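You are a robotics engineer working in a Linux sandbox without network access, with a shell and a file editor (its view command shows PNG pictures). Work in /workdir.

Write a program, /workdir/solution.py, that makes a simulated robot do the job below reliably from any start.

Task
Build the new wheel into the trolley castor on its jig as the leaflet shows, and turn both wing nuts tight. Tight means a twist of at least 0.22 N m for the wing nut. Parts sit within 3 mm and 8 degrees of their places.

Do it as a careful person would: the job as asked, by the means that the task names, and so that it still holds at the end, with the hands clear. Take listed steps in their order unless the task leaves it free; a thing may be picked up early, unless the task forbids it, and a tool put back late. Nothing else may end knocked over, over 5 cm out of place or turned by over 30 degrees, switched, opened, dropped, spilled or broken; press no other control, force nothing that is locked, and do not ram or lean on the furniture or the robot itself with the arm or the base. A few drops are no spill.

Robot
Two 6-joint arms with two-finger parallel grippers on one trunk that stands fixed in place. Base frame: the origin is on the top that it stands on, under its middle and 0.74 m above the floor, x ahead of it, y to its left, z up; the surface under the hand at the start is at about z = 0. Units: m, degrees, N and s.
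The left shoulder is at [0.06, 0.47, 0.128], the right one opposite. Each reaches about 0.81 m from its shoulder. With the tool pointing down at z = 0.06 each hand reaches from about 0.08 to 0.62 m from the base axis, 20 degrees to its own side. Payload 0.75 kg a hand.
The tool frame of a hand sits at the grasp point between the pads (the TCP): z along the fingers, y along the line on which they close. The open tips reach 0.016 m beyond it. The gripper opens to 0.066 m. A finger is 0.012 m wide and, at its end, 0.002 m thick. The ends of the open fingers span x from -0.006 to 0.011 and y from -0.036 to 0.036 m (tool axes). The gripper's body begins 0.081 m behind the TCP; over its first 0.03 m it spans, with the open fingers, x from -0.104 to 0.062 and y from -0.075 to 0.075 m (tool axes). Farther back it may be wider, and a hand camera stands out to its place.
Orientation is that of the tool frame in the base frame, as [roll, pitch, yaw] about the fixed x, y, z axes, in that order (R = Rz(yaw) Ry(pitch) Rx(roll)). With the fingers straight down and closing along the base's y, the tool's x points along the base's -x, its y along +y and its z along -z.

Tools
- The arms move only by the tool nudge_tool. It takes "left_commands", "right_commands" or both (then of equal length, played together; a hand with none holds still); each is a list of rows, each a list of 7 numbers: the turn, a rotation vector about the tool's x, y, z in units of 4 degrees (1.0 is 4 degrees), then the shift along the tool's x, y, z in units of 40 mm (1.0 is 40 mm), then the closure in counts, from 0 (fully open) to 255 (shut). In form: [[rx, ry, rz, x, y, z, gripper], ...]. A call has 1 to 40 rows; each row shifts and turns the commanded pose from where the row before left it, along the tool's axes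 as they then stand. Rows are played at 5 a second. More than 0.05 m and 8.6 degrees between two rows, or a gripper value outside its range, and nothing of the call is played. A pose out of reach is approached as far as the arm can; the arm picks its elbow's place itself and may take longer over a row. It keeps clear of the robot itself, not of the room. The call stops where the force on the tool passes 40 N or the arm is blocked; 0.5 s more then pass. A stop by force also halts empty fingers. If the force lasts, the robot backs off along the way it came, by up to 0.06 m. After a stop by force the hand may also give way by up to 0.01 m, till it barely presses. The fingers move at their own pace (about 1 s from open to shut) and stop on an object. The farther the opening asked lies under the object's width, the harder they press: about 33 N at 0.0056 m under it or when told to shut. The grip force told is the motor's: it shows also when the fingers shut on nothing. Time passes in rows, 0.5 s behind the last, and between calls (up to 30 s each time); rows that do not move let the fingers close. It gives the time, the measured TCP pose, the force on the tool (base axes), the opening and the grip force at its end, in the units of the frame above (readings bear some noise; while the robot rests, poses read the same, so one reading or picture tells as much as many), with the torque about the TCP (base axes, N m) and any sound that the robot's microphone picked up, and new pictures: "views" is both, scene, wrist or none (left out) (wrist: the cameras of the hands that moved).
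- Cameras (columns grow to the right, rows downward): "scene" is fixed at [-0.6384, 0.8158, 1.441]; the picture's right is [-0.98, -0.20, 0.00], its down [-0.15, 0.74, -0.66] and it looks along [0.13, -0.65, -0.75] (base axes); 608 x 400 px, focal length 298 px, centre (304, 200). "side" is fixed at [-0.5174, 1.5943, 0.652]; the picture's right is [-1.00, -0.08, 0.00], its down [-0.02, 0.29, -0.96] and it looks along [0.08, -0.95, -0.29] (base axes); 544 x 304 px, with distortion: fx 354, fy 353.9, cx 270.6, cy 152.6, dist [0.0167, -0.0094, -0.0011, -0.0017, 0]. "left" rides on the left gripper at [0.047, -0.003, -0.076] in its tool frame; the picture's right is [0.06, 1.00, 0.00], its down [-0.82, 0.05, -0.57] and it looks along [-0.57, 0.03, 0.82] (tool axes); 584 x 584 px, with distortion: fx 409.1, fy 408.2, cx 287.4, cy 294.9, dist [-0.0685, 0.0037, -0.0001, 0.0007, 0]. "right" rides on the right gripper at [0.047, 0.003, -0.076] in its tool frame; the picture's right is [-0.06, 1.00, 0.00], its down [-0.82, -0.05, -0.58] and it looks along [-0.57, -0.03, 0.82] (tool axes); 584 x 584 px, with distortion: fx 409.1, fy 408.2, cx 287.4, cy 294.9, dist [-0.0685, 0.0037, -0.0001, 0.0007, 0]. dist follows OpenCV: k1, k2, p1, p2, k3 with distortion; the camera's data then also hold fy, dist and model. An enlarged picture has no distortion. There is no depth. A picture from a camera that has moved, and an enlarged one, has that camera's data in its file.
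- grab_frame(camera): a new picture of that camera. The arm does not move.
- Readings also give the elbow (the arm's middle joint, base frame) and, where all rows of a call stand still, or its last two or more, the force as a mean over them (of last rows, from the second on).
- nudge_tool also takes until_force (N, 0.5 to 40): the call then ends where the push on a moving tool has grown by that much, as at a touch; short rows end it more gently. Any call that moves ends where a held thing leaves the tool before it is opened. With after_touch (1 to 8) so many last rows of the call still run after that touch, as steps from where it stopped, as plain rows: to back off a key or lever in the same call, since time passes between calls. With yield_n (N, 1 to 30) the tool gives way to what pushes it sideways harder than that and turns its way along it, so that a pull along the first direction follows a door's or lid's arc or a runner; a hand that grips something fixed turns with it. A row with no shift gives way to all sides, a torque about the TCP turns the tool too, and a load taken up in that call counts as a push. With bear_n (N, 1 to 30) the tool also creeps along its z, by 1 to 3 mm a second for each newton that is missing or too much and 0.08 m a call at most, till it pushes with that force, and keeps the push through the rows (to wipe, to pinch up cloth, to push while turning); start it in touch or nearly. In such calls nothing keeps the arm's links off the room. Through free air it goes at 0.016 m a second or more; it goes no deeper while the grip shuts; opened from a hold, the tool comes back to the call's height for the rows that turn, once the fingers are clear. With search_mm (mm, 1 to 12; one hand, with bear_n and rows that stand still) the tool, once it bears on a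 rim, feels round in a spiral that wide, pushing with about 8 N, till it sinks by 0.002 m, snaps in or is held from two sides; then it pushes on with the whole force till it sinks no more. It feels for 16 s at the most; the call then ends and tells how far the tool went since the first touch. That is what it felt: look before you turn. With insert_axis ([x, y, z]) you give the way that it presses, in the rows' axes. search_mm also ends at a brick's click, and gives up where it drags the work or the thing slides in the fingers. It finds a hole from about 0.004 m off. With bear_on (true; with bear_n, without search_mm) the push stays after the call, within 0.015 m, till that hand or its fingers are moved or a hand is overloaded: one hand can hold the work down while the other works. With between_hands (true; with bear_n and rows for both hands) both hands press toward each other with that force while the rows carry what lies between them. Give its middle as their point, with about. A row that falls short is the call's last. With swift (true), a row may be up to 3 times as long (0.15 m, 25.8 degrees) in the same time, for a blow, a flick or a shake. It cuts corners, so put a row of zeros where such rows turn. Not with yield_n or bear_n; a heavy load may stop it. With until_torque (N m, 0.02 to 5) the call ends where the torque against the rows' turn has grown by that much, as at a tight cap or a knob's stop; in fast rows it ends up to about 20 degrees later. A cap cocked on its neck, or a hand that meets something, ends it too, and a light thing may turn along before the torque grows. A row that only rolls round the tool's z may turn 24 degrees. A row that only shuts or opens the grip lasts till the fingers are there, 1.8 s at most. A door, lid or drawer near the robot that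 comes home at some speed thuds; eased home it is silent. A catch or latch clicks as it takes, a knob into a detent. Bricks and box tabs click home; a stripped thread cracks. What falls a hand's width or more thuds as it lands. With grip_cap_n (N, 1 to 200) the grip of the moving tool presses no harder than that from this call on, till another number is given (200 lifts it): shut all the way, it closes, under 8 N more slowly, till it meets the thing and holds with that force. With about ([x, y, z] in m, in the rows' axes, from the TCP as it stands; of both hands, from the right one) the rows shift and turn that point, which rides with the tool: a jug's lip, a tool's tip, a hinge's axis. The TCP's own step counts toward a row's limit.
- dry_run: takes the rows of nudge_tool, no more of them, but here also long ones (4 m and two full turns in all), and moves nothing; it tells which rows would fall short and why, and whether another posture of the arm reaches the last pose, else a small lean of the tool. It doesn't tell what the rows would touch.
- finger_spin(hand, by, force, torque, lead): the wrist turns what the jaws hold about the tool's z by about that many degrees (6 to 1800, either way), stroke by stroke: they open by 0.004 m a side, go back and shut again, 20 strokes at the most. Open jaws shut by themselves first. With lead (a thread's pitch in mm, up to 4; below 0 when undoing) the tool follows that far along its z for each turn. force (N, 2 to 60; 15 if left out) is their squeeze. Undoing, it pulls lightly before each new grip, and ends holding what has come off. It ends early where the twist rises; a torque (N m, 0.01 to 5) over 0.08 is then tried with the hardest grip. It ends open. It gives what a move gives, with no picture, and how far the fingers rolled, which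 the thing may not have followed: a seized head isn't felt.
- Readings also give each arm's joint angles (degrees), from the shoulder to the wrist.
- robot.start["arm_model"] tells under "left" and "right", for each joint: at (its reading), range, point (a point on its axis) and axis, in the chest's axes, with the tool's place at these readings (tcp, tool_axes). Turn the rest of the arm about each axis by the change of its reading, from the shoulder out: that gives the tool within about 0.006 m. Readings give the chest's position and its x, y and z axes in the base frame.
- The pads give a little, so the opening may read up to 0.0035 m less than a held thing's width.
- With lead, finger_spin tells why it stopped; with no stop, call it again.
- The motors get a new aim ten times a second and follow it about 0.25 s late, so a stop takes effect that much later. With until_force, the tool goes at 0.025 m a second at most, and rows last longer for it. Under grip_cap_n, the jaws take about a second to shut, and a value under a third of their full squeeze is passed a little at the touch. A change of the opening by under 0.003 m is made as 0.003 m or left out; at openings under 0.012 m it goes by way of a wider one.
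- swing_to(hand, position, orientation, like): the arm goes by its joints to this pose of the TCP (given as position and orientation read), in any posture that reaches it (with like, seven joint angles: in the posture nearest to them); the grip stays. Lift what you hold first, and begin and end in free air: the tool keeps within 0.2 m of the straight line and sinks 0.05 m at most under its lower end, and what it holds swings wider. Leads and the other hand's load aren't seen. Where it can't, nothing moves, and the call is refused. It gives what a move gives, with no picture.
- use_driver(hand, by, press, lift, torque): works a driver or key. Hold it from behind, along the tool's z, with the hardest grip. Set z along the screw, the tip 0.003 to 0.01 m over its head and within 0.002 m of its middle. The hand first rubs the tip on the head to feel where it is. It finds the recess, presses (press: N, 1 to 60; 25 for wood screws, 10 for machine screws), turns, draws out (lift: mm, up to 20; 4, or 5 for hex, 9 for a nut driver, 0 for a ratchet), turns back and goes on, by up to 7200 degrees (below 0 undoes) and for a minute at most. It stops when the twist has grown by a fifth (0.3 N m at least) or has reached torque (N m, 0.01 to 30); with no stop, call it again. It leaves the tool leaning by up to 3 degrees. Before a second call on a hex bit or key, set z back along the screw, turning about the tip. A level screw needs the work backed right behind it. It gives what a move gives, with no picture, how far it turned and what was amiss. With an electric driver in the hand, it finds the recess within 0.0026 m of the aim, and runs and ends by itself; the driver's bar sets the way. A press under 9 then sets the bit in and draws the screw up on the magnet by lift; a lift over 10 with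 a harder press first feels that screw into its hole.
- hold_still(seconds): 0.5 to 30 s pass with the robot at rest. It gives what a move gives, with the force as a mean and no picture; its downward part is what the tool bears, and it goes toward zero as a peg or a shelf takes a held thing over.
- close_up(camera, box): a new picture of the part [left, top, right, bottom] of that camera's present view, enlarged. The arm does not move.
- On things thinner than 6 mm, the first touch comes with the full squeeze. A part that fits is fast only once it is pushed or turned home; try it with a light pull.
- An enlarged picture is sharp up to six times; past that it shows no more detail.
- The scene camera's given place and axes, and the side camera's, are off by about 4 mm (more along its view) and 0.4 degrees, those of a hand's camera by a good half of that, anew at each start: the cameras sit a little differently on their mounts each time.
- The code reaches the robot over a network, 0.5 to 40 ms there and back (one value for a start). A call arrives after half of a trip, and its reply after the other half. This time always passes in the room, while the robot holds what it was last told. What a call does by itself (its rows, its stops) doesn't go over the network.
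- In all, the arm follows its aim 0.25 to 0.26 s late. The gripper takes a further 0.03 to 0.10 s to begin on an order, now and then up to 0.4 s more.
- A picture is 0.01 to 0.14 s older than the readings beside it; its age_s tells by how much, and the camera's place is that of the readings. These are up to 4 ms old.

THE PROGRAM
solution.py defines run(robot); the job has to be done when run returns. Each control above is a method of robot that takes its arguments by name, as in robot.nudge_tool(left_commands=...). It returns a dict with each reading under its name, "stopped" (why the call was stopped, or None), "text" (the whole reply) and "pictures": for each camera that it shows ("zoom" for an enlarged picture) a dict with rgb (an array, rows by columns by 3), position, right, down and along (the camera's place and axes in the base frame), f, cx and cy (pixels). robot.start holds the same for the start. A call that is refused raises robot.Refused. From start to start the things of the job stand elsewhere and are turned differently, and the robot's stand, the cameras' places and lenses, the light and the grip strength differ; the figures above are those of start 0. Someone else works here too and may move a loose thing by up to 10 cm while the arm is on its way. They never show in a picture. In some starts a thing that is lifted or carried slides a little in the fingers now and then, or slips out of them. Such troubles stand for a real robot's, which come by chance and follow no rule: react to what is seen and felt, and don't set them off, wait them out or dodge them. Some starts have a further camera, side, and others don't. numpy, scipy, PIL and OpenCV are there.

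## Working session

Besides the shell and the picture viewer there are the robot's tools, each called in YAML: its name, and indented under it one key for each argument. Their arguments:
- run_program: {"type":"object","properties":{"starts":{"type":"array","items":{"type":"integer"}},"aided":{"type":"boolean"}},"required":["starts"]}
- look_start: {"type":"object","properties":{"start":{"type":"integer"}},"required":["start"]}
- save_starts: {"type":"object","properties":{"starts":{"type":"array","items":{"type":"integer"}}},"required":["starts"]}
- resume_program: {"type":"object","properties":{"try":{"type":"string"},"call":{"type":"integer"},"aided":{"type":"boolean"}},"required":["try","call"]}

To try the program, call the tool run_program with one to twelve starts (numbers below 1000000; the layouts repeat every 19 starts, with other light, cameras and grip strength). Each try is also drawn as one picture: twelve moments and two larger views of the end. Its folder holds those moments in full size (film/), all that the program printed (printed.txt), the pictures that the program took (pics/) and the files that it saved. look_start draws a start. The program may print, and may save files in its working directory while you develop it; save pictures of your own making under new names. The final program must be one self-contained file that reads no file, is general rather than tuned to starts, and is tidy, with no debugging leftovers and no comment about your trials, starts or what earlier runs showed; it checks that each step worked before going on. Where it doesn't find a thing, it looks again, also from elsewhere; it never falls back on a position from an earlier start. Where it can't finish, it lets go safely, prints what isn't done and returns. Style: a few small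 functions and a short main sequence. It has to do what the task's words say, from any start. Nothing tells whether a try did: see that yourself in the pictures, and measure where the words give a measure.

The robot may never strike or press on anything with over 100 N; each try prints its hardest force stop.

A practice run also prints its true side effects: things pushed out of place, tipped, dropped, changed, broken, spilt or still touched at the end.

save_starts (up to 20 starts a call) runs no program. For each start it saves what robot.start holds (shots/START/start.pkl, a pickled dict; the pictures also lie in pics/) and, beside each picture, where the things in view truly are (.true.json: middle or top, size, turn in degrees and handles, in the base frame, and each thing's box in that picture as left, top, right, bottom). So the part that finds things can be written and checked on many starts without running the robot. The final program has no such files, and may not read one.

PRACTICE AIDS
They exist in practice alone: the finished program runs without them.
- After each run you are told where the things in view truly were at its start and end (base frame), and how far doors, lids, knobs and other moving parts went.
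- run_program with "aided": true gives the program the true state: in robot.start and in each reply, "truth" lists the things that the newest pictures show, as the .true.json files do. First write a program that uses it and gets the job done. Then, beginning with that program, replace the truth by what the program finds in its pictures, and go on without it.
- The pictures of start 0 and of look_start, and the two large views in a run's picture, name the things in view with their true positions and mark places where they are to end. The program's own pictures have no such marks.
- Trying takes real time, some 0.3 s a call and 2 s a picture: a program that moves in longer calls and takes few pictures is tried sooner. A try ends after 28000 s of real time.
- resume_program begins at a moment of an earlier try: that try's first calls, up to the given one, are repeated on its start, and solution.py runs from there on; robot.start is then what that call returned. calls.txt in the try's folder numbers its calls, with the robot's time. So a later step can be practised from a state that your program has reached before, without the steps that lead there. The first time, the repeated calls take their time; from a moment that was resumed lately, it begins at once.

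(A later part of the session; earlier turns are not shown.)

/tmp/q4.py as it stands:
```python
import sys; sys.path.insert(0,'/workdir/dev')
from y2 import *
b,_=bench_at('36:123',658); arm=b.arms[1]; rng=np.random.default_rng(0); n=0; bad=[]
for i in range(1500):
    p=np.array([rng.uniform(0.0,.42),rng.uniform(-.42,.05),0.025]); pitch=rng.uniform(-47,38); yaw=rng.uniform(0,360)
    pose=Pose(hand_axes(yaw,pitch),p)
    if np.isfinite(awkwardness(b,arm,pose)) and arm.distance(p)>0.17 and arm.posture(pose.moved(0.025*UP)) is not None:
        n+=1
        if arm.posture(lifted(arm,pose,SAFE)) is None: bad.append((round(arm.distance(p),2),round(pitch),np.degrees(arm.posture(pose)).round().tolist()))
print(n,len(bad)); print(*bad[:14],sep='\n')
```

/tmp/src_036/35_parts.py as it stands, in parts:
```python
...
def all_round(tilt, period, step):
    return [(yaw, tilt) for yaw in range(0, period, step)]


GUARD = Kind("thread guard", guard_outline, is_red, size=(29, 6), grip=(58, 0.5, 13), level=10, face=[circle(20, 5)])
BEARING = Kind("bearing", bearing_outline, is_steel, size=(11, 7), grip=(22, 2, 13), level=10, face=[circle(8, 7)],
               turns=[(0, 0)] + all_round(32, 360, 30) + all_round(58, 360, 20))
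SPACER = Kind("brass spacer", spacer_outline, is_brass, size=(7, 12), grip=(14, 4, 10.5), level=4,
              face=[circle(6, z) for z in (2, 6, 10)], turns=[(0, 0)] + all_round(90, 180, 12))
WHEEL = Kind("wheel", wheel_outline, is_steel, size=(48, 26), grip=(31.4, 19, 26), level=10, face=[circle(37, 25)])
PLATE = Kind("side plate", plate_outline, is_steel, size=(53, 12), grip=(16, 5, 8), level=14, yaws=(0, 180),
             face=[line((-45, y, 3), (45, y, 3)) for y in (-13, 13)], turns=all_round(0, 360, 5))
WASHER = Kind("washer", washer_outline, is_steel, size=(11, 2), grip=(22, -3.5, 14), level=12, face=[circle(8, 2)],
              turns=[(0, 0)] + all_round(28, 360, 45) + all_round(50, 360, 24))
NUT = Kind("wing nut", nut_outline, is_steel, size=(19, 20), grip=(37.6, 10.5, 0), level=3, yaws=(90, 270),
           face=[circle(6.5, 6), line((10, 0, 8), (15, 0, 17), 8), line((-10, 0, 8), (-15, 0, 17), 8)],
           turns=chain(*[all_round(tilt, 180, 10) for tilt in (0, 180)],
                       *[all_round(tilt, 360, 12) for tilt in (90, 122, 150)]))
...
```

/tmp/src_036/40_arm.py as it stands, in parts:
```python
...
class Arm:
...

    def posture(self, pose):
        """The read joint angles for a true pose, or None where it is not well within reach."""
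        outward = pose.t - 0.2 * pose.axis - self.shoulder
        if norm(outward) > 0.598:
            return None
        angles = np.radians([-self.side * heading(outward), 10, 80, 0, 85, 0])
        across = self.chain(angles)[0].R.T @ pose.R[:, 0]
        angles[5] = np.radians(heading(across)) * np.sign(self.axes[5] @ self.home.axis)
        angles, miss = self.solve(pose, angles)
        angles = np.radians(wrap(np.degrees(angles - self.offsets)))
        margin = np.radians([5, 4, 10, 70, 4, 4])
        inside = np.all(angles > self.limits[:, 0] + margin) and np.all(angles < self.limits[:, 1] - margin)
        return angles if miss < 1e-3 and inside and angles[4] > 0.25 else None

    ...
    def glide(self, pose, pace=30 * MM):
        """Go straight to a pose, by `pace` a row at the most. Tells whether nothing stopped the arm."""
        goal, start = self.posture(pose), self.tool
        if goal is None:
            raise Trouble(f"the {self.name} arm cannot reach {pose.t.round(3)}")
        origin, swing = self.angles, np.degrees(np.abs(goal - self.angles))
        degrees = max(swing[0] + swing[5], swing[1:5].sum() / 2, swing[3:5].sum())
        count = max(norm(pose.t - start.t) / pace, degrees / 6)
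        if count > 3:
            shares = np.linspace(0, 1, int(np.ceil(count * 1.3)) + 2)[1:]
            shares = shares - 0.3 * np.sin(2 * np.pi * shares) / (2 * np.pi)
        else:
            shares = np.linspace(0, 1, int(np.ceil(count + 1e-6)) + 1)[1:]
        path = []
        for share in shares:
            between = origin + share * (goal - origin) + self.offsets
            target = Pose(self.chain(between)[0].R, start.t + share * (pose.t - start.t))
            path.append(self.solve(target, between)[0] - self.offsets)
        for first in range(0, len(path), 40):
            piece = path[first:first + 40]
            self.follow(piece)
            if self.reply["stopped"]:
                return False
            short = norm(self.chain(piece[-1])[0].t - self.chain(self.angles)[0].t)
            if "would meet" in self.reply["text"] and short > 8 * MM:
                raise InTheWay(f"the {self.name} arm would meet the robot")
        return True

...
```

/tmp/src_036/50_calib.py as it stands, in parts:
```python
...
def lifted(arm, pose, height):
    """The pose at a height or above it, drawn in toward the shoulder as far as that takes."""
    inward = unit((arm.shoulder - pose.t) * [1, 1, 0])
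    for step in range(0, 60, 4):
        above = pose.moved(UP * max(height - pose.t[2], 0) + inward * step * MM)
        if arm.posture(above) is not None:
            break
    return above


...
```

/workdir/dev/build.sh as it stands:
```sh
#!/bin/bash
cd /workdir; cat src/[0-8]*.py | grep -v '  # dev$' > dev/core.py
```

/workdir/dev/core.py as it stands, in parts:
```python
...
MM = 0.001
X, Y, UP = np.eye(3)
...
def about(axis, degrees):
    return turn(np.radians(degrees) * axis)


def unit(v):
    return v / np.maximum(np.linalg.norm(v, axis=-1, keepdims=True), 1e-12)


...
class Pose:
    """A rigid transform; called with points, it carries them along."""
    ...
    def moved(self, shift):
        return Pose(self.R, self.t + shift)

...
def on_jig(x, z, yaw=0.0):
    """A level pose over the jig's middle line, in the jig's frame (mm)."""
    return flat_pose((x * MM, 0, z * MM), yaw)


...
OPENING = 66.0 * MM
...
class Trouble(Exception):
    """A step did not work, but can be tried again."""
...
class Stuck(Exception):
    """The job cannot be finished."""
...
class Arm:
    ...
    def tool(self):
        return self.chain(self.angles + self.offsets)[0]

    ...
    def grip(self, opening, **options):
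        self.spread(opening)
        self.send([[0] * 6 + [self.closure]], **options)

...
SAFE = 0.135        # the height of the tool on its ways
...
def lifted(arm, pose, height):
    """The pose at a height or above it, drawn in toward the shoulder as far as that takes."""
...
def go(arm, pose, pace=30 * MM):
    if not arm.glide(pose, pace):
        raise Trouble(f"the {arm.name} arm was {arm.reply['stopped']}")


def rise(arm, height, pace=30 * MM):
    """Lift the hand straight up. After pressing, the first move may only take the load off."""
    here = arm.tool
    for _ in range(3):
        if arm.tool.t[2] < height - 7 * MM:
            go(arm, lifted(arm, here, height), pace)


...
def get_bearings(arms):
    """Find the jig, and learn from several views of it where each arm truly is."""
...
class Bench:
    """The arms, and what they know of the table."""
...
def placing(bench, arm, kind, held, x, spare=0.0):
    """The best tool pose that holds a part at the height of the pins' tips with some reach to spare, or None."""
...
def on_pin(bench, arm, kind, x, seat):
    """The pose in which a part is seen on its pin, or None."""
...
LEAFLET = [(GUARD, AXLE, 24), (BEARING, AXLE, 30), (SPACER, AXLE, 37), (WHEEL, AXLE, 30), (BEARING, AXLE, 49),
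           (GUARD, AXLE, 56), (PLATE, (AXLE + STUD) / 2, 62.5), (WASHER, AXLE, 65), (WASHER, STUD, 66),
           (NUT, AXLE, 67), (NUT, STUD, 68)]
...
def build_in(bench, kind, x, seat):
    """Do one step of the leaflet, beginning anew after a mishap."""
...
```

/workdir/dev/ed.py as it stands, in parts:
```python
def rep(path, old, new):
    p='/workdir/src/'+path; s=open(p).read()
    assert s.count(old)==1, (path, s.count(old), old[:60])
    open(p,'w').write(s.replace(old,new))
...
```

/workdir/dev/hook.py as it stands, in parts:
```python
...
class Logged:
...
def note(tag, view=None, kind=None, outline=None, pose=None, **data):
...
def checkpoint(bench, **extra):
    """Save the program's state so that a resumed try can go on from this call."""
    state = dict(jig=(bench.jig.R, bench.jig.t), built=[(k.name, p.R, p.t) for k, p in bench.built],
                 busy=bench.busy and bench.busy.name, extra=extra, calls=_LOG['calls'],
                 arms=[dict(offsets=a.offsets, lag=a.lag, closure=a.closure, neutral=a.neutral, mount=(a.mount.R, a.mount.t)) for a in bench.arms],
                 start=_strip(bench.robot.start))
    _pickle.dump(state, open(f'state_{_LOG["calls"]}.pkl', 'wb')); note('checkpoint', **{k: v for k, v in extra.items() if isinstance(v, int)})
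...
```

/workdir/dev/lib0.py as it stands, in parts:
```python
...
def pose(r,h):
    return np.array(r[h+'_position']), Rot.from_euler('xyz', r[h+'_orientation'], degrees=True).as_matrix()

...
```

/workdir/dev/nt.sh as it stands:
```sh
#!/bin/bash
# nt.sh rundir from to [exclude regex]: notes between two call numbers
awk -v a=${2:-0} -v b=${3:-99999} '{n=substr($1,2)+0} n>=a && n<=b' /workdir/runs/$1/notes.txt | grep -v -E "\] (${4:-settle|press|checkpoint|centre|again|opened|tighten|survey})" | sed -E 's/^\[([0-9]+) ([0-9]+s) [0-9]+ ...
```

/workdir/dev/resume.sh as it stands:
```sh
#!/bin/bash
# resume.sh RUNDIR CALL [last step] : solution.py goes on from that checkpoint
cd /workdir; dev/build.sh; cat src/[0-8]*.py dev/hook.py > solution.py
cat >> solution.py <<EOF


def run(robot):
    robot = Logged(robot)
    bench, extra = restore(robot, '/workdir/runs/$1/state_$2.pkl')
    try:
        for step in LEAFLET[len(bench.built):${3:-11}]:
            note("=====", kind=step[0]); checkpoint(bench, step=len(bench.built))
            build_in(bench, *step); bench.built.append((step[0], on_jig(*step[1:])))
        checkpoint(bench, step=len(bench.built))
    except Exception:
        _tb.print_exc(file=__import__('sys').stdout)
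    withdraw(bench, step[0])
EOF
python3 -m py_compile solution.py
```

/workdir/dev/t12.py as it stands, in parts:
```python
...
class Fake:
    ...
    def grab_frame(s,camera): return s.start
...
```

```bash
cd /workdir/dev; cat > /tmp/e4.py <<'EOF'
import sys; sys.path.insert(0,'/workdir/dev')
from ed import *
rep('40_arm.py','''    def posture(self, pose):
        """The read joint angles for a true pose, or None where it is not well within reach."""''','''    def posture(self, pose, care=1.0):
        """The read joint angles for a true pose, or None where it is not within reach, by margins scaled by `care`."""''')
rep('40_arm.py','margin = np.radians([5, 4, 10, 70, 4, 4])','margin = care * np.radians([5, 4, 10, 70, 4, 4])')
rep('40_arm.py','inside and angles[4] > 0.25 else','inside and angles[4] > 0.1 + 0.15 * care else')
rep('40_arm.py','goal, start = self.posture(pose), self.tool','goal, start = self.posture(pose, 0.4), self.tool')
rep('50_calib.py','''    for step in range(0, 60, 4):
        above = pose.moved(UP * max(height - pose.t[2], 0) + inward * step * MM)
        if arm.posture(above) is not None:''','''    for care, step in product((1, 0.4), range(0, 60, 4)):
        above = pose.moved(UP * max(height - pose.t[2], 0) + inward * step * MM)
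        if arm.posture(above, care) is not None:''')
EOF
python3 /tmp/e4.py; ./build.sh; python3 /tmp/q4.py; cd ..; for r in 107 114 124 103 108; do echo "-- $r"; grep -E "TROUBLE|=====" runs/036_start$r/notes.txt | sed -E 's/^\[([0-9]+) [0-9]+s [0-9]+\]/\1/; s/===== //; s/why=the//; s/; the commanded.*one//' | cut -c1-110 | tr '\n' '|'; echo; done
```

```text
1060 3
(0.37, 26, [68.0, 3.0, 135.0, 11.0, 16.0, 164.0])
(0.41, 14, [64.0, 13.0, 116.0, -4.0, 37.0, -170.0])
(0.46, 22, [45.0, 19.0, 109.0, 5.0, 30.0, 169.0])
-- 107
36 thread guard |71 bearing |134 brass spacer |183 wheel |263 bearing |328 thread guard |363 side plate |444 washer |512 washer |592 wing nut |757 wing nut |783 TROUBLE    right arm was stopped in row 5 (right hand): the held thing left the tool at=[127.57, -27.73, 6|810 TROUBLE    left arm was stopped in row 5 (left hand): the held thing left the tool at=[128.71, -24.58, 136|
-- 114
36 thread guard |73 bearing |147 brass spacer |220 wheel |239 TROUBLE    right arm was stopped in row 3 (right hand): the held thing left the tool at=[324.6, -178.54, 1|290 bearing |367 thread guard |410 side plate |446 washer |483 washer |517 wing nut |683 wing nut |
-- 124
36 thread guard |113 bearing |215 brass spacer |289 wheel |330 bearing |429 thread guard |497 side plate |534 washer |570 washer |612 wing nut |726 wing nut |
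-- 103
36 thread guard |71 bearing |143 brass spacer |180 wheel |226 bearing |289 thread guard |337 side plate |372 washer |413 washer |452 wing nut |467 TROUBLE    wing nut is no longer where it was at=[119.4, -185.74, 50.41]|643 wing nut |
-- 108
36 thread guard |75 bearing |143 brass spacer |225 wheel |269 bearing |338 thread guard |374 side plate |413 washer |461 washer |504 wing nut |666 wing nut |
```

```bash
cd /workdir/dev; sed -i 's/arm.posture(lifted(arm,pose,SAFE))/arm.posture(lifted(arm,pose,SAFE),0.4)/' /tmp/q4.py; python3 /tmp/q4.py; cd ..; dev/resume.sh 036_start123 652; cat exp/drop.py
```

```text
1060 0



CHANCE = {GUARD: 0.3, BEARING: 0.35, SPACER: 0.35, WHEEL: 0.2, PLATE: 0.35, WASHER: 0.6, NUT: 0.7}
def run(robot):
    global thread, screw_down, empty_hands
    rng = np.random.default_rng(int(abs(sum(robot.start['left_position']) + 3 * robot.start['right_position'][0]) * 1e5))
    robot = Logged(robot)
    bench = Bench(robot)
    plain_thread, plain_empty, due = thread, empty_hands, [False]
    def dropping(bench, arm, kind, held, x, end):
        pose = placing(bench, arm, kind, held, x)
        if due[0] and pose:
            due[0] = False
            pose = sighting_pose(kind, pose)
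            if rng.random() < 0.5:
                pose = lifted(arm, pose.moved(rng.uniform(0, 0.06) * unit((arm.tool.t - pose.t) * [1, 1, 0])), SAFE)
            travel(arm, pose)
            arm.grip(OPENING)
            t = robot.grab_frame(camera=arm.name).get('truth') or []
            note("DROP", kind=kind, where=[((bench.jig.inverse()(q['centre']) * 1e3).round().tolist(), q['tilt']) for q in t if kind.name in q['name'] and 'board' not in q['name']])
            raise Trouble("dropped " + kind.name)
        plain_thread(bench, arm, kind, held, x, end)
    def limited(bench, kind):
        if bench.attempt > 4: raise Stuck("attempts")
        return plain_empty(bench, kind)
    thread, empty_hands = dropping, limited
    screw_down = lambda bench, arm, x, seat: bool(on_pin(bench, arm, NUT, x, seat))
    kind = GUARD
    try:
        bench.jig = get_bearings(bench.arms)
        for kind, x, seat in LEAFLET:
            note("=====", kind=kind); checkpoint(bench, step=len(bench.built))
            due[0] = rng.random() < CHANCE[kind]
            build_in(bench, kind, x, seat)
            bench.built.append((kind, Pose(t=(x * MM, 0, seat * MM))))
        print("all on")
    except (Trouble, Stuck, robot.Refused) as trouble:
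        print(f"Stopped: {trouble}.")
    except Exception:
        _tb.print_exc(file=__import__('sys').stdout)
```

resume_program:
  try: "036_start123"
  call: 652
  aided: true

```text
start 123: the program ran to its end; ended at 1118 s after 240 calls; force stops 0; side effects: none; picture: runs/037_start123/film.png
truly, at the start (base frame, m): castor fork middle [0.228, -0.007, 0.041], turned -86.0 degrees; thread guard middle [0.189, 0.271, 0.019], turned 95.0 degrees; thread guard middle [0.197, 0.182, 0.019], turned 95.0 degrees; ball bearing middle [0.288, 0.17, 0.02], turned 95.0 degrees; brass spacer middle [0.321, 0.23, 0.014], turned -168.0 degrees; new trolley wheel middle [0.309, -0.217, 0.027], turned 94.0 degrees; fork side plate middle [0.312, -0.337, 0.026], turned 4.0 degrees; castor leaflet middle [0.485, 0.01, 0.133], turned -89.0 degrees; wheel board middle [0.283, -0.274, 0.01], turned -86.0 degrees; hub parts board middle [0.238, 0.23, 0.01], turned -85.0 degrees
truly, at the end (base frame, m): castor fork middle [0.228, -0.007, 0.041], turned -86.0 degrees; thread guard middle [0.224, 0.053, 0.059], turned -6.0 degrees; thread guard middle [0.224, 0.053, 0.027], turned 55.0 degrees; ball bearing middle [0.224, 0.052, 0.033], turned 91.0 degrees; brass spacer middle [0.224, 0.053, 0.043], turned -171.0 degrees; new trolley wheel middle [0.224, 0.053, 0.043], turned 116.0 degrees; fork side plate middle [0.226, 0.021, 0.069], turned -86.0 degrees; flat washer middle [0.229, -0.017, 0.067], turned 115.0 degrees; flat washer middle [0.224, 0.053, 0.066], turned 114.0 degrees; wing nut middle [0.224, 0.053, 0.077], turned -161.0 degrees; wing nut middle [0.229, -0.017, 0.078], turned -60.0 degrees; wheel board middle [0.283, -0.274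, 0.01], turned -86.0 degrees; hub parts board middle [0.237, 0.231, 0.01], turned -85.0 degrees
```

```bash
cd /workdir; for d in runs/0{24,27,29,30,33,35,36}_start*; do awk -v d=${d#runs/} '/=====/{k=$5" "$6} /TROUBLE/ && /left the|not in the hand|did not come up/ {s=$0; sub(/.*at=/,"",s); w=($0 ~ /left the tool/)?"slip":($0 ~ /not in the hand/)?"nothand":($0 ~ /left the hand/)?"lefthand":"noup"; if (w!="noup") print d, k, w, s}' $d/notes.txt; done | sed 's/_start/:/; s/\.[0-9]*//g' | head -60
```

```text
024:37 wing nut slip [129, -250, 135]
030:57 washer  slip [304, 31, 126]
030:63 side plate slip [324, -268, 134]
033:87 wing nut slip [79, -191, 135]
033:90 washer  nothand [344, 21, 101]
035:93 wheel  slip [248, -180, 137]
035:93 thread guard slip [130, -49, 131]
036:107 wing nut slip [127, -27, 65]
036:107 wing nut slip [128, -24, 136]
036:114 wheel  slip [324, -178, 129]
```

```bash
cd /workdir; cat > /tmp/e5.py <<'EOF'
import sys; sys.path.insert(0,'/workdir/dev')
from ed import *
rep('35_parts.py','all_round(32, 360, 30) + all_round(58, 360, 20))','all_round(32, 360, 30) + all_round(58, 360, 20) + all_round(90, 180, 12))')
EOF
(cd dev; python3 /tmp/e5.py; ./build.sh)
cat > exp/drop2.py <<'EOF'



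CHANCE = {GUARD: 0.35, BEARING: 0.7, SPACER: 0.6, WHEEL: 0.6, PLATE: 1.0, WASHER: 0.6, NUT: 0.6}
def run(robot):
    global thread, screw_down, empty_hands
    rng = np.random.default_rng(int(abs(sum(robot.start['left_position']) + 3 * robot.start['right_position'][0]) * 1e5))
    robot = Logged(robot)
    bench = Bench(robot)
    plain_thread, plain_empty, due = thread, empty_hands, [False]
    def dropping(bench, arm, kind, held, x, end):
        pose = placing(bench, arm, kind, held, x)
        if due[0] and pose:
            due[0] = False
            rise(arm, SAFE)
            here = arm.tool
            R = about(unit(np.r_[rng.normal(size=2), 0]), rng.uniform(0, 14)) @ here.R
            way = (lifted(arm, pose, SAFE).t - here.t) * max(rng.uniform(-0.5, 0.6), 0)
            there = Pose(R, here.t + way)
            if arm.posture(there) is not None:
                go(arm, there)
            arm.grip(OPENING)
            robot.hold_still(seconds=2)
            t = robot.grab_frame(camera='scene').get('truth') or []
            note("DROP", kind=kind, at=arm.tool.t, where=[((np.array(q['centre']) * 1e3).round().tolist(), q['tilt']) for q in t if kind.name in q['name'] and 'board' not in q['name']])
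            raise Trouble("dropped " + kind.name)
        plain_thread(bench, arm, kind, held, x, end)
    def limited(bench, kind):
        if bench.attempt > 5: raise Stuck("attempts")
        return plain_empty(bench, kind)
    thread, empty_hands = dropping, limited
    screw_down = lambda bench, arm, x, seat: bool(on_pin(bench, arm, NUT, x, seat))
    import builtins
    globals()['print'] = lambda *a, **k: None if a and str(a[0]).startswith('Trying') else builtins.print(*a, **k)
    kind = GUARD
    try:
        bench.jig = get_bearings(bench.arms)
        for kind, x, seat in LEAFLET:
            note("=====", kind=kind); checkpoint(bench, step=len(bench.built))
            due[0] = rng.random() < CHANCE[kind]
            build_in(bench, kind, x, seat)
            bench.built.append((kind, on_jig(x, seat)))
        print("all on")
    except (Trouble, Stuck, robot.Refused) as trouble:
        print(f"Stopped: {trouble}. {kind.name}")
    except Exception:
        _tb.print_exc(file=__import__('sys').stdout)
EOF
dev/mk.sh exp/drop2.py; grep -n "print" dev/hook.py | head
```

```text
61:        print(f'[{_LOG["calls"]} {r.last["t"] if r else 0:.0f}s {_time.time() - _T0:.0f}] {tag}', kind.name if kind else '', name[:4], *words, file=f)
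```

run_program:
  starts: [115,116,117,118,119,120,121,122,125,126,127,130]
  aided: true

```text
start 115: the program ran to its end; ended at 1242 s after 924 calls; force stops 0; side effects: none; picture: runs/038_start115/film.png
truly, at the start (base frame, m): castor fork middle [0.253, -0.038, 0.041], turned -153.0 degrees; thread guard middle [0.229, 0.251, 0.019], turned 92.0 degrees; thread guard middle [0.233, 0.161, 0.019], turned 92.0 degrees; ball bearing middle [0.318, 0.275, 0.02], turned 92.0 degrees; ball bearing middle [0.324, 0.145, 0.02], turned 92.0 degrees; new trolley wheel middle [0.302, -0.245, 0.027], turned 89.0 degrees; fork side plate middle [0.295, -0.365, 0.026], turned -1.0 degrees; castor leaflet middle [0.502, -0.028, 0.133], turned -91.0 degrees; hub parts board middle [0.276, 0.208, 0.01], turned -88.0 degrees; wheel board middle [0.271, -0.3, 0.01], turned -91.0 degrees
truly, at the end (base frame, m): 
all on

start 116: the program ran to its end; ended at 1533 s after 1236 calls; force stops 0; side effects: none; picture: runs/038_start116/film.png
truly, at the start (base frame, m): castor fork middle [0.21, 0.028, 0.041], turned 77.0 degrees; thread guard middle [0.178, 0.308, 0.019], turned 96.0 degrees; thread guard middle [0.188, 0.219, 0.019], turned 96.0 degrees; ball bearing middle [0.266, 0.338, 0.02], turned 96.0 degrees; ball bearing middle [0.279, 0.208, 0.02], turned 96.0 degrees; new trolley wheel middle [0.31, -0.191, 0.027], turned 96.0 degrees; fork side plate middle [0.318, -0.311, 0.026], turned 6.0 degrees; wheel board middle [0.286, -0.248, 0.01], turned -84.0 degrees; castor leaflet middle [0.486, 0.029, 0.133], turned -86.0 degrees; hub parts board middle [0.228, 0.268, 0.01], turned -84.0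 degrees
truly, at the end (base frame, m): castor fork middle [0.21, 0.028, 0.041], turned 77.0 degrees; thread guard middle [0.197, -0.03, 0.059], turned 57.0 degrees; thread guard middle [0.197, -0.03, 0.027], turned -25.0 degrees; new trolley wheel middle [0.196, -0.03, 0.043], turned 113.0 degrees; fork side plate middle [0.204, 0.002, 0.068], turned 77.0 degrees; flat washer middle [0.213, 0.037, 0.067], turned -67.0 degrees; flat washer middle [0.196, -0.03, 0.066], turned 112.0 degrees; wing nut middle [0.197, -0.03, 0.084], turned 32.0 degrees; wing nut middle [0.213, 0.038, 0.085], turned 73.0 degrees; wheel board middle [0.285, -0.249, 0.01], turned -84.0 degrees; hub parts board middle [0.226, 0.271, 0.01], turned -85.0 degrees; castor leaflet middle [0.486, 0.029, 0.133], turned -86.0 degrees
all on

start 117: the program ran to its end; ended at 343 s after 199 calls; force stops 0; side effects: none; picture: runs/038_start117/film.png
truly, at the start (base frame, m): castor fork middle [0.275, 0.05, 0.041], turned 40.0 degrees; thread guard middle [0.239, 0.342, 0.019], turned 100.0 degrees; thread guard middle [0.255, 0.254, 0.019], turned 100.0 degrees; ball bearing middle [0.324, 0.378, 0.02], turned 100.0 degrees; ball bearing middle [0.347, 0.25, 0.02], turned 100.0 degrees; brass spacer middle [0.366, 0.366, 0.014], turned -78.0 degrees; new trolley wheel middle [0.305, -0.162, 0.027], turned 89.0 degrees; fork side plate middle [0.298, -0.282, 0.026], turned -1.0 degrees; wing nut middle [0.132, -0.334, 0.01], turned -174.0 degrees; wing nut middle [0.168, -0.295, 0.011], turned 176.0 degrees; wheel board middle [0.274, -0.217, 0.01], turned -91.0 degrees; castor leaflet middle [0.504, 0.054, 0.133], turned -91.0 degrees; hub parts board middle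 [0.291, 0.306, 0.01], turned -80.0 degrees
truly, at the end (base frame, m): castor fork middle [0.275, 0.05, 0.041], turned 40.0 degrees; thread guard middle [0.239, 0.343, 0.019], turned 100.0 degrees; thread guard middle [0.229, 0.012, 0.027], turned 85.0 degrees; ball bearing middle [0.324, 0.378, 0.02], turned 100.0 degrees; ball bearing middle [0.286, 0.122, 0.018], turned 106.0 degrees; brass spacer middle [0.366, 0.366, 0.014], turned -78.0 degrees; new trolley wheel middle [0.305, -0.162, 0.027], turned 89.0 degrees; fork side plate middle [0.298, -0.282, 0.026], turned -1.0 degrees; flat washer middle [0.216, -0.121, 0.017], turned 89.0 degrees; flat washer middle [0.215, -0.176, 0.017], turned 89.0 degrees; wing nut middle [0.132, -0.334, 0.01], turned -174.0 degrees; wing nut middle [0.168, -0.295, 0.011], turned 176.0 degrees; castor leaflet middle [0.504, 0.054, 0.133], turned -91.0 degrees; hub parts board middle [0.291, 0.306, 0.01], turned -80.0 degrees; wheel board middle [0.274, -0.217, 0.01], turned -91.0 degrees
Stopped: attempts. bearing

start 118: the program ran to its end; ended at 1454 s after 1028 calls; force stops 0; side effects: none; picture: runs/038_start118/film.png
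truly, at the start (base frame, m): castor fork middle [0.241, 0.092, 0.041], turned -150.0 degrees; thread guard middle [0.211, 0.37, 0.019], turned 91.0 degrees; thread guard middle [0.214, 0.28, 0.019], turned 91.0 degrees; ball bearing middle [0.301, 0.392, 0.02], turned 91.0 degrees; ball bearing middle [0.304, 0.262, 0.02], turned 91.0 degrees; brass spacer middle [0.276, 0.315, 0.014], turned 69.0 degrees; new trolley wheel middle [0.303, -0.138, 0.027], turned 91.0 degrees; fork side plate middle [0.301, -0.258, 0.026], turned 1.0 degrees; wing nut middle [0.159, -0.118, 0.01], turned 7.0 degrees; wing nut middle [0.161, -0.195, 0.01], turned 9.0 degrees; wheel board middle [0.275, -0.193, 0.01], turned -89.0 degrees; castor leaflet middle [0.491, 0.173, 0.133], turned -86.0 degrees; hub parts board middle [0.257, 0.326, 0.01], turned -89.0 degrees
truly, at the end (base frame, m): castor fork middle [0.241, 0.092, 0.041], turned -150.0 degrees; thread guard middle [0.293, 0.123, 0.027], turned 137.0 degrees; thread guard middle [0.292, 0.123, 0.059], turned 170.0 degrees; new trolley wheel middle [0.293, 0.122, 0.043], turned 121.0 degrees; fork side plate middle [0.265, 0.106, 0.068], turned -150.0 degrees; flat washer middle [0.292, 0.123, 0.066], turned 51.0 degrees; flat washer middle [0.232, 0.087, 0.067], turned -150.0 degrees; wing nut middle [0.232, 0.087, 0.085], turned 75.0 degrees; wing nut middle [0.293, 0.123, 0.084], turned 83.0 degrees; hub parts board middle [0.257, 0.327, 0.01], turned -89.0 degrees; castor leaflet middle [0.491, 0.173, 0.133], turned -86.0 degrees; wheel board middle [0.274, -0.194, 0.01], turned -88.0 degrees; fittings rack middle [0.276, 0.182, -0.234], turned -89.0 degrees
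all on

start 119: the program ran to its end; ended at 1262 s after 903 calls; force stops 0; side effects: none; picture: runs/038_start119/film.png
truly, at the start (base frame, m): castor fork middle [0.209, 0.03, 0.041], turned -138.0 degrees; thread guard middle [0.163, 0.288, 0.019], turned 95.0 degrees; thread guard middle [0.171, 0.198, 0.019], turned 95.0 degrees; brass spacer middle [0.299, 0.178, 0.014], turned -91.0 degrees; new trolley wheel middle [0.287, -0.213, 0.027], turned 95.0 degrees; fork side plate middle [0.293, -0.333, 0.026], turned 5.0 degrees; castor leaflet middle [0.456, 0.047, 0.133], turned -89.0 degrees; wheel board middle [0.262, -0.271, 0.01], turned -85.0 degrees; hub parts board middle [0.212, 0.247, 0.01], turned -85.0 degrees
truly, at the end (base frame, m): castor fork middle [0.209, 0.03, 0.041], turned -138.0 degrees; thread guard middle [0.254, 0.071, 0.059], turned -27.0 degrees; thread guard middle [0.254, 0.071, 0.027], turned 12.0 degrees; new trolley wheel middle [0.254, 0.07, 0.043], turned 91.0 degrees; fork side plate middle [0.23, 0.049, 0.068], turned -138.0 degrees; flat washer middle [0.254, 0.071, 0.066], turned -132.0 degrees; flat washer middle [0.202, 0.023, 0.067], turned -160.0 degrees; wing nut middle [0.254, 0.07, 0.084], turned 74.0 degrees; wing nut middle [0.202, 0.023, 0.085], turned 66.0 degrees; wheel board middle [0.261, -0.272, 0.01], turned -85.0 degrees; hub parts board middle [0.211, 0.248, 0.01], turned -85.0 degrees; castor leaflet middle [0.456, 0.047, 0.133], turned -89.0 degrees; shelf ticket middle [0.209, 0.035, -0.222], turned -85.0 degrees; shelf ticket middle [0.216, -0.045, -0.222], turned -85.0 degrees; shelf divider middle [0.2, 0.137, -0.214], turned -85.0 degrees; fittings rack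 middle [0.239, 0.104, -0.234], turned -85.0 degrees
all on

start 120: the program ran to its end; ended at 1398 s after 1075 calls; force stops 0; side effects: none; picture: runs/038_start120/film.png
truly, at the start (base frame, m): castor fork middle [0.224, 0.156, 0.041], turned -175.0 degrees; thread guard middle [0.217, 0.362, 0.019], turned 94.0 degrees; thread guard middle [0.223, 0.272, 0.019], turned 94.0 degrees; ball bearing middle [0.305, 0.388, 0.02], turned 94.0 degrees; ball bearing middle [0.314, 0.259, 0.02], turned 94.0 degrees; brass spacer middle [0.35, 0.43, 0.007], turned -27.0 degrees; new trolley wheel middle [0.31, -0.177, 0.025], turned -5.0 degrees; fork side plate middle [0.335, -0.261, 0.026], turned 4.0 degrees; flat washer middle [0.239, -0.107, 0.017], turned 94.0 degrees; flat washer middle [0.243, -0.162, 0.017], turned 94.0 degrees; wing nut middle [0.198, -0.352, 0.01], turned 40.0 degrees; wing nut middle [0.17, -0.201, 0.01], turned -60.0 degrees; castor leaflet middle [0.504, 0.015, 0.133], turned -83.0 degrees; wheel board middle [0.305, -0.198, 0.01], turned -86.0 degrees; hub parts board middle [0.265, 0.32, 0.01], turned -86.0 degrees
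truly, at the end (base frame, m): castor fork middle [0.224, 0.156, 0.041], turned -175.0 degrees; thread guard middle [0.284, 0.162, 0.027], turned 55.0 degrees; thread guard middle [0.284, 0.162, 0.059], turned 67.0 degrees; new trolley wheel middle [0.284, 0.161, 0.043], turned -17.0 degrees; fork side plate middle [0.251, 0.158, 0.068], turned -175.0 degrees; flat washer middle [0.214, 0.156, 0.067], turned 62.0 degrees; flat washer middle [0.283, 0.162, 0.066], turned 25.0 degrees; wing nut middle [0.214, 0.155, 0.085], turned 77.0 degrees; wing nut middle [0.284, 0.162, 0.084], turned -92.0 degrees; hub parts board middle [0.264, 0.322, 0.01], turned -86.0 degrees; wheel board middle [0.305, -0.198, 0.01], turned -86.0 degrees; castor leaflet middle [0.504, 0.015, 0.133], turned -83.0 degrees; shelf divider middle [0.251, 0.21, -0.214], turned -86.0 degrees; shelf ticket middle [0.258, 0.108, -0.222], turned -86.0 degrees; shelf ticket middle [0.264, 0.029, -0.222], turned -86.0 degrees; fittings rack middle [0.29, 0.177, -0.234], turned -86.0 degrees
all on

start 121: the program ran to its end; ended at 957 s after 775 calls; force stops 0; side effects: none; picture: runs/038_start121/film.png
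truly, at the start (base frame, m): castor fork middle [0.283, -0.022, 0.041], turned -5.0 degrees; thread guard middle [0.255, 0.337, 0.019], turned 87.0 degrees; thread guard middle [0.251, 0.247, 0.019], turned 87.0 degrees; ball bearing middle [0.346, 0.352, 0.02], turned 87.0 degrees; ball bearing middle [0.34, 0.222, 0.02], turned 87.0 degrees; brass spacer middle [0.378, 0.333, 0.014], turned -27.0 degrees; new trolley wheel middle [0.311, -0.177, 0.027], turned 87.0 degrees; fork side plate middle [0.3, -0.296, 0.026], turned -3.0 degrees; wing nut middle [0.163, -0.215, 0.01], turned -170.0 degrees; castor leaflet middle [0.519, 0.055, 0.133], turned -92.0 degrees; wheel board middle [0.278, -0.23, 0.01], turned -93.0 degrees; hub parts board middle [0.298, 0.289, 0.01], turned -93.0 degrees
truly, at the end (base frame, m): castor fork middle [0.283, -0.022, 0.041], turned -5.0 degrees; thread guard middle [0.223, -0.017, 0.059], turned 128.0 degrees; thread guard middle [0.223, -0.017, 0.027], turned 117.0 degrees; new trolley wheel middle [0.223, -0.018, 0.043], turned 51.0 degrees; fork side plate middle [0.256, -0.019, 0.068], turned -5.0 degrees; flat washer middle [0.293, -0.023, 0.067], turned 40.0 degrees; flat washer middle [0.223, -0.017, 0.066], turned -26.0 degrees; wing nut middle [0.223, -0.017, 0.084], turned 30.0 degrees; wing nut middle [0.293, -0.023, 0.085], turned -156.0 degrees; wheel board middle [0.278, -0.231, 0.01], turned -93.0 degrees; hub parts board middle [0.298, 0.29, 0.01], turned -93.0 degrees; castor leaflet middle [0.519, 0.055, 0.133], turned -92.0 degrees; small bathroom cleaner bottle middle [0.301, 0.485, -0.229], turned 177.0 degrees
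all on

start 122: the program ran to its end; ended at 1462 s after 1133 calls; force stops 0; side effects: none; picture: runs/038_start122/film.png
truly, at the start (base frame, m): castor fork middle [0.227, 0.049, 0.041], turned -23.0 degrees; thread guard middle [0.18, 0.34, 0.019], turned 93.0 degrees; thread guard middle [0.185, 0.25, 0.019], turned 93.0 degrees; ball bearing middle [0.269, 0.365, 0.02], turned 93.0 degrees; ball bearing middle [0.276, 0.235, 0.02], turned 93.0 degrees; brass spacer middle [0.314, 0.26, 0.014], turned 134.0 degrees; new trolley wheel middle [0.29, -0.165, 0.027], turned 93.0 degrees; fork side plate middle [0.292, -0.285, 0.026], turned 3.0 degrees; wing nut middle [0.118, -0.184, 0.01], turned -173.0 degrees; wing nut middle [0.125, -0.257, 0.01], turned -103.0 degrees; wheel board middle [0.263, -0.221, 0.01], turned -87.0 degrees; castor leaflet middle [0.476, 0.056, 0.133], turned -86.0 degrees; hub parts board middle [0.228, 0.297, 0.01], turned -87.0 degrees
truly, at the end (base frame, m): castor fork middle [0.227, 0.05, 0.041], turned -23.0 degrees; thread guard middle [0.172, 0.073, 0.059], turned 69.0 degrees; thread guard middle [0.172, 0.073, 0.027], turned 40.0 degrees; new trolley wheel middle [0.171, 0.072, 0.043], turned 174.0 degrees; fork side plate middle [0.202, 0.06, 0.068], turned -22.0 degrees; flat washer middle [0.236, 0.046, 0.067], turned 107.0 degrees; flat washer middle [0.171, 0.073, 0.066], turned -109.0 degrees; wing nut middle [0.172, 0.073, 0.084], turned -113.0 degrees; wing nut middle [0.233, -0.028, 0.007], turned 100.0 degrees; wheel board middle [0.263, -0.221, 0.01], turned -87.0 degrees; castor leaflet middle [0.476, 0.056, 0.133], turned -86.0 degrees; hub parts board middle [0.228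, 0.302, 0.01], turned -86.0 degrees
Stopped: attempts. wing nut

start 125: the program ran to its end; ended at 1529 s after 1180 calls; force stops 0; side effects: none; picture: runs/038_start125/film.png
truly, at the start (base frame, m): castor fork middle [0.212, 0.023, 0.041], turned 1.0 degrees; thread guard middle [0.201, 0.361, 0.019], turned 85.0 degrees; thread guard middle [0.193, 0.271, 0.019], turned 85.0 degrees; ball bearing middle [0.293, 0.372, 0.02], turned 85.0 degrees; ball bearing middle [0.28, 0.243, 0.02], turned 85.0 degrees; brass spacer middle [0.267, 0.341, 0.014], turned 120.0 degrees; new trolley wheel middle [0.218, -0.168, 0.026], turned 126.0 degrees; fork side plate middle [0.216, -0.274, 0.026], turned -5.0 degrees; wheel board middle [0.197, -0.207, 0.01], turned -95.0 degrees; castor leaflet middle [0.453, 0.058, 0.133], turned -94.0 degrees; hub parts board middle [0.242, 0.312, 0.01], turned -95.0 degrees
truly, at the end (base frame, m): castor fork middle [0.212, 0.023, 0.041], turned 1.0 degrees; thread guard middle [0.152, 0.022, 0.027], turned 43.0 degrees; thread guard middle [0.152, 0.022, 0.059], turned 107.0 degrees; new trolley wheel middle [0.152, 0.021, 0.043], turned 97.0 degrees; fork side plate middle [0.189, 0.023, 0.069], turned -179.0 degrees; flat washer middle [0.152, 0.022, 0.066], turned 29.0 degrees; flat washer middle [0.223, 0.024, 0.067], turned 17.0 degrees; wing nut middle [0.152, 0.022, 0.084], turned -137.0 degrees; wing nut middle [0.222, 0.023, 0.085], turned 33.0 degrees; hub parts board middle [0.241, 0.312, 0.01], turned -95.0 degrees; castor leaflet middle [0.453, 0.058, 0.133], turned -94.0 degrees; wheel board middle [0.197, -0.206, 0.01], turned -95.0 degrees; small bathroom cleaner bottle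 middle [0.253, 0.506, -0.229], turned 175.0 degrees; small bathroom cleaner bottle middle [0.334, 0.499, -0.229], turned -5.0 degrees
all on

start 126: the program ran to its end; ended at 1333 s after 986 calls; force stops 0; side effects: none; picture: runs/038_start126/film.png
truly, at the start (base frame, m): castor fork middle [0.238, 0.106, 0.041], turned -170.0 degrees; thread guard middle [0.252, 0.352, 0.019], turned 87.0 degrees; thread guard middle [0.248, 0.263, 0.019], turned 87.0 degrees; ball bearing middle [0.343, 0.368, 0.02], turned 87.0 degrees; ball bearing middle [0.337, 0.238, 0.02], turned 87.0 degrees; brass spacer middle [0.308, 0.387, 0.014], turned -10.0 degrees; new trolley wheel middle [0.293, -0.171, 0.026], turned -157.0 degrees; fork side plate middle [0.3, -0.286, 0.026], turned -2.0 degrees; flat washer middle [0.22, -0.123, 0.017], turned 88.0 degrees; flat washer middle [0.218, -0.178, 0.017], turned 88.0 degrees; wing nut middle [0.177, -0.24, 0.01], turned -114.0 degrees; hub parts board middle [0.295, 0.305, 0.01], turned -93.0 degrees; castor leaflet middle [0.51, 0.0, 0.133], turned -95.0 degrees; wheel board middle [0.277, -0.22, 0.01], turned -92.0 degrees
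truly, at the end (base frame, m): castor fork middle [0.238, 0.106, 0.041], turned -170.0 degrees; thread guard middle [0.297, 0.116, 0.059], turned 81.0 degrees; thread guard middle [0.297, 0.117, 0.027], turned -170.0 degrees; new trolley wheel middle [0.296, 0.116, 0.043], turned -143.0 degrees; fork side plate middle [0.264, 0.111, 0.068], turned -170.0 degrees; flat washer middle [0.297, 0.116, 0.066], turned -10.0 degrees; flat washer middle [0.227, 0.105, 0.067], turned 29.0 degrees; wing nut middle [0.297, 0.116, 0.084], turned -96.0 degrees; wing nut middle [0.228, 0.105, 0.085], turned 74.0 degrees; hub parts board middle [0.294, 0.304, 0.01], turned -93.0 degrees; wheel board middle [0.277, -0.221, 0.01], turned -92.0 degrees; castor leaflet middle [0.51, 0.0, 0.133], turned -95.0 degrees
all on

start 127: the program ran to its end; ended at 1070 s after 869 calls; force stops 0; side effects: none; picture: runs/038_start127/film.png
truly, at the start (base frame, m): castor fork middle [0.224, -0.002, 0.041], turned -22.0 degrees; thread guard middle [0.217, 0.308, 0.019], turned 88.0 degrees; thread guard middle [0.214, 0.218, 0.019], turned 88.0 degrees; ball bearing middle [0.307, 0.325, 0.02], turned 88.0 degrees; ball bearing middle [0.303, 0.195, 0.02], turned 88.0 degrees; brass spacer middle [0.356, 0.299, 0.007], turned 87.0 degrees; new trolley wheel middle [0.297, -0.191, 0.027], turned 91.0 degrees; fork side plate middle [0.293, -0.311, 0.026], turned 1.0 degrees; castor leaflet middle [0.478, 0.062, 0.133], turned -92.0 degrees; hub parts board middle [0.26, 0.262, 0.01], turned -92.0 degrees; wheel board middle [0.267, -0.247, 0.01], turned -89.0 degrees
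truly, at the end (base frame, m): castor fork middle [0.224, -0.002, 0.041], turned -23.0 degrees; thread guard middle [0.169, 0.021, 0.027], turned 54.0 degrees; thread guard middle [0.168, 0.021, 0.059], turned 118.0 degrees; new trolley wheel middle [0.168, 0.021, 0.043], turned 38.0 degrees; fork side plate middle [0.199, 0.009, 0.068], turned -22.0 degrees; flat washer middle [0.234, -0.005, 0.067], turned -6.0 degrees; flat washer middle [0.168, 0.021, 0.066], turned -43.0 degrees; wing nut middle [0.233, -0.006, 0.085], turned -153.0 degrees; wing nut middle [0.169, 0.021, 0.084], turned 34.0 degrees; hub parts board middle [0.257, 0.263, 0.01], turned -91.0 degrees; castor leaflet middle [0.478, 0.062, 0.133], turned -92.0 degrees; wheel board middle [0.267, -0.247, 0.01], turned -89.0 degrees
all on

start 130: the program ran to its end; ended at 1192 s after 883 calls; force stops 0; side effects: none; picture: runs/038_start130/film.png
truly, at the start (base frame, m): castor fork middle [0.267, -0.001, 0.041], turned -15.0 degrees; thread guard middle [0.229, 0.336, 0.019], turned 91.0 degrees; thread guard middle [0.23, 0.246, 0.019], turned 91.0 degrees; ball bearing middle [0.319, 0.357, 0.02], turned 91.0 degrees; ball bearing middle [0.32, 0.227, 0.02], turned 91.0 degrees; brass spacer middle [0.378, 0.298, 0.007], turned -88.0 degrees; new trolley wheel middle [0.314, -0.173, 0.027], turned 91.0 degrees; fork side plate middle [0.31, -0.293, 0.026], turned 1.0 degrees; flat washer middle [0.224, -0.134, 0.017], turned 91.0 degrees; wing nut middle [0.172, -0.224, 0.01], turned 170.0 degrees; wing nut middle [0.152, -0.351, 0.01], turned 117.0 degrees; castor leaflet middle [0.515, 0.061, 0.133], turned -89.0 degrees; wheel board middle [0.284, -0.228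, 0.01], turned -89.0 degrees; hub parts board middle [0.275, 0.292, 0.01], turned -89.0 degrees
truly, at the end (base frame, m): castor fork middle [0.267, -0.001, 0.041], turned -15.0 degrees; thread guard middle [0.21, 0.014, 0.059], turned 104.0 degrees; thread guard middle [0.209, 0.015, 0.027], turned 99.0 degrees; ball bearing middle [0.209, 0.014, 0.053], turned -173.0 degrees; new trolley wheel middle [0.21, 0.014, 0.043], turned 35.0 degrees; fork side plate middle [0.241, 0.007, 0.069], turned -15.0 degrees; flat washer middle [0.277, -0.004, 0.067], turned 74.0 degrees; flat washer middle [0.209, 0.015, 0.066], turned 143.0 degrees; wing nut middle [0.277, -0.004, 0.085], turned 26.0 degrees; wing nut middle [0.21, 0.015, 0.084], turned -108.0 degrees; hub parts board middle [0.273, 0.293, 0.01], turned -89.0 degrees; castor leaflet middle [0.515, 0.061, 0.133], turned -89.0 degrees; wheel board middle [0.284, -0.228, 0.01], turned -89.0 degrees; fittings rack middle [0.291, 0.147, -0.234], turned -89.0 degrees
all on
```

```bash
cd /workdir
grep -c DROP runs/038_start*/notes.txt | sed 's/.*start//; s/.notes.txt//' | tr '\n' ' '; echo; for d in runs/038_start*; do echo "${d#runs/038_start}: $(grep -E 'TROUBLE' $d/notes.txt | grep -v dropped | sed -E 's/^\[([0-9]+) [0-9]+s [0-9]+\] TROUBLE +why=/\1 /; s/ at=.*//; s/; the commanded.*one//' | tr '\n' '|')"; done; dev/nt.sh 038_start125 0 2000 | grep -i plate | head -20; dev/nt.sh 038_start117 70 200 | head -30
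```

```text
115:9 116:9 117:2 118:6 119:7 120:7 121:5 122:9 125:7 126:5 127:6 130:6 
115: 
116: 106 the left arm was stopped in row 20 (left hand): the held thing left the tool|994 the right arm was stopped in row 21 (right hand): the held thing left the tool|
117: 142 the bearing is no longer where it was|150 the bearing is no longer where it was|172 the bearing did not come up in the fingers|183 the bearing is no longer where it was|199 the bearing did not come up in the fingers|
118: 
119: 
120: 767 the washer did not come up in the fingers|
121: 313 the left arm was stopped in row 6 (left hand): the held thing left the tool|
122: 682 the washer did not come up in the fingers|1038 the wing nut did not come up in the fingers|1060 the wing nut did not come up in the fingers|1087 the wing nut did not come up in the fingers|1111 the wing nut did not come up in the fingers|1133 the wing nut did not come up in the fingers|
125: 878 the wing nut is out of reach|918 the wing nut is out of reach|957 the wing nut is out of reach|1043 no wing nut was found|
126: 901 the wing nut is no longer where it was|
127: 818 the wing nut is no longer where it was|
130: 
440 ===== plate 
447 identify plate at=[215.3,-276.8,20.4] tilt=0.3 sup=0.91/128
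447 inspect plate n058 at=[215.3,-276.8,20.4] tilt=0.3 sup=0.91/128
453 free plate n059 at=[216.0,-277.2,20.2] tilt=0.0 sup=0.93/103
471 DROP plate at=[218.4,-278.14,135.87] where=[([219.0,-276.0,26.0],0)]
471 TROUBLE why=dropped plate at=[218.4,-278.14,135.87]
479 placed plate n061 high=2.29 at=[187.4,20.5,64.8] tilt=4.9 sup=0.29/33
486 identify plate at=[218.3,-279.1,20.4] tilt=0.8 sup=0.90/126
486 inspect plate n063 at=[218.3,-279.1,20.4] tilt=0.8 sup=0.90/126
492 free plate n064 at=[218.6,-279.9,20.3] tilt=0.0 sup=0.83/92
508 free plate n065 at=[188.0,53.1,93.9] tilt=0.2 sup=0.88/78
528 placed plate n068 high=-0.27 at=[188.1,20.9,62.2] tilt=1.0 sup=0.85/93
70 identify guard at=[260.3,249.4,16.5] tilt=20.9 sup=0.79/111
70 inspect guard n007 at=[260.3,249.4,16.5] tilt=20.9 sup=0.79/111
70 hindrance mm=0
70 grip arm=left ready=True lean=0.0
74 free guard n008 at=[260.1,249.0,15.2] tilt=20.9 sup=0.81/113
81 gripped opening=56.9 force=24.0
86 free guard n009 at=[210.7,-22.9,103.3] tilt=0.7 sup=0.61/77
86 held shift=[0.08,-0.28,-4.11,0.01,-0.01,0.11] support=0.61
86 tip n010 shift=[0.42,-0.03,-0.0] at=[230.7,8.3,82.0] tilt=0.0 sup=1.00/37
99 tip n011 shift=[-0.65,0.2,0.0] at=[230.0,8.4,82.0] tilt=0.0 sup=1.00/37
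99 placed guard n012 high=-0.54 at=[230.0,8.8,23.5] tilt=1.3 sup=0.82/94
99 ===== bearing 
103 identify bearing at=[351.1,245.1,15.5] tilt=0.2 sup=1.00/80
103 inspect bearing n013 at=[351.1,245.1,15.5] tilt=0.2 sup=1.00/80
103 hindrance mm=0
103 grip arm=left ready=True lean=0.0
107 free bearing n014 at=[351.0,245.2,14.7] tilt=0.0 sup=1.00/80
115 gripped opening=20.2 force=24.1
121 DROP bearing at=[284.58,117.02,136.19] where=[([324.0,378.0,20.0],0),([286.0,122.0,18.0],0)]
121 TROUBLE why=dropped bearing at=[284.58,117.02,136.19]
123 jig shift=[0.63,-0.85,-0.04,-0.01,-0.25,0.1] at=[276.8,45.9,-0.0] tilt=0.2 sup=0.85/188
128 tip n015 shift=[0.52,-0.03,0.0] at=[230.5,8.4,82.0] tilt=0.0 sup=0.95/35
128 placed bearing n016 high=0.81 at=[231.7,8.6,30.8] tilt=0.9 sup=0.25/16
133 strays n018 best=[(0.55,[265.0,47.0,80.0]),(0.4,[276.0,64.0,66.0]),(0.34,[246.0,90.0,15.0]),(0.34,[265.0,65.0,71.0]),(0.32,[284.0,4
135 strays n019 best=[(0.91,[288.0,118.0,16.0]),(0.63,[292.0,69.0,-7.0]),(0.6,[297.0,65.0,-7.0]),(0.59,[300.0,62.0,-7.0]),(0.59,[298.0,
138 identify bearing at=[288.3,118.0,12.0] tilt=0.4 sup=1.00/80
138 inspect bearing n020 at=[288.3,118.0,12.0] tilt=0.4 sup=1.00/80
138 hindrance mm=0
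138 grip arm=left ready=True lean=0.0
142 free bearing n021 at=[288.4,118.5,13.4] tilt=0.0 sup=0.41/33
```

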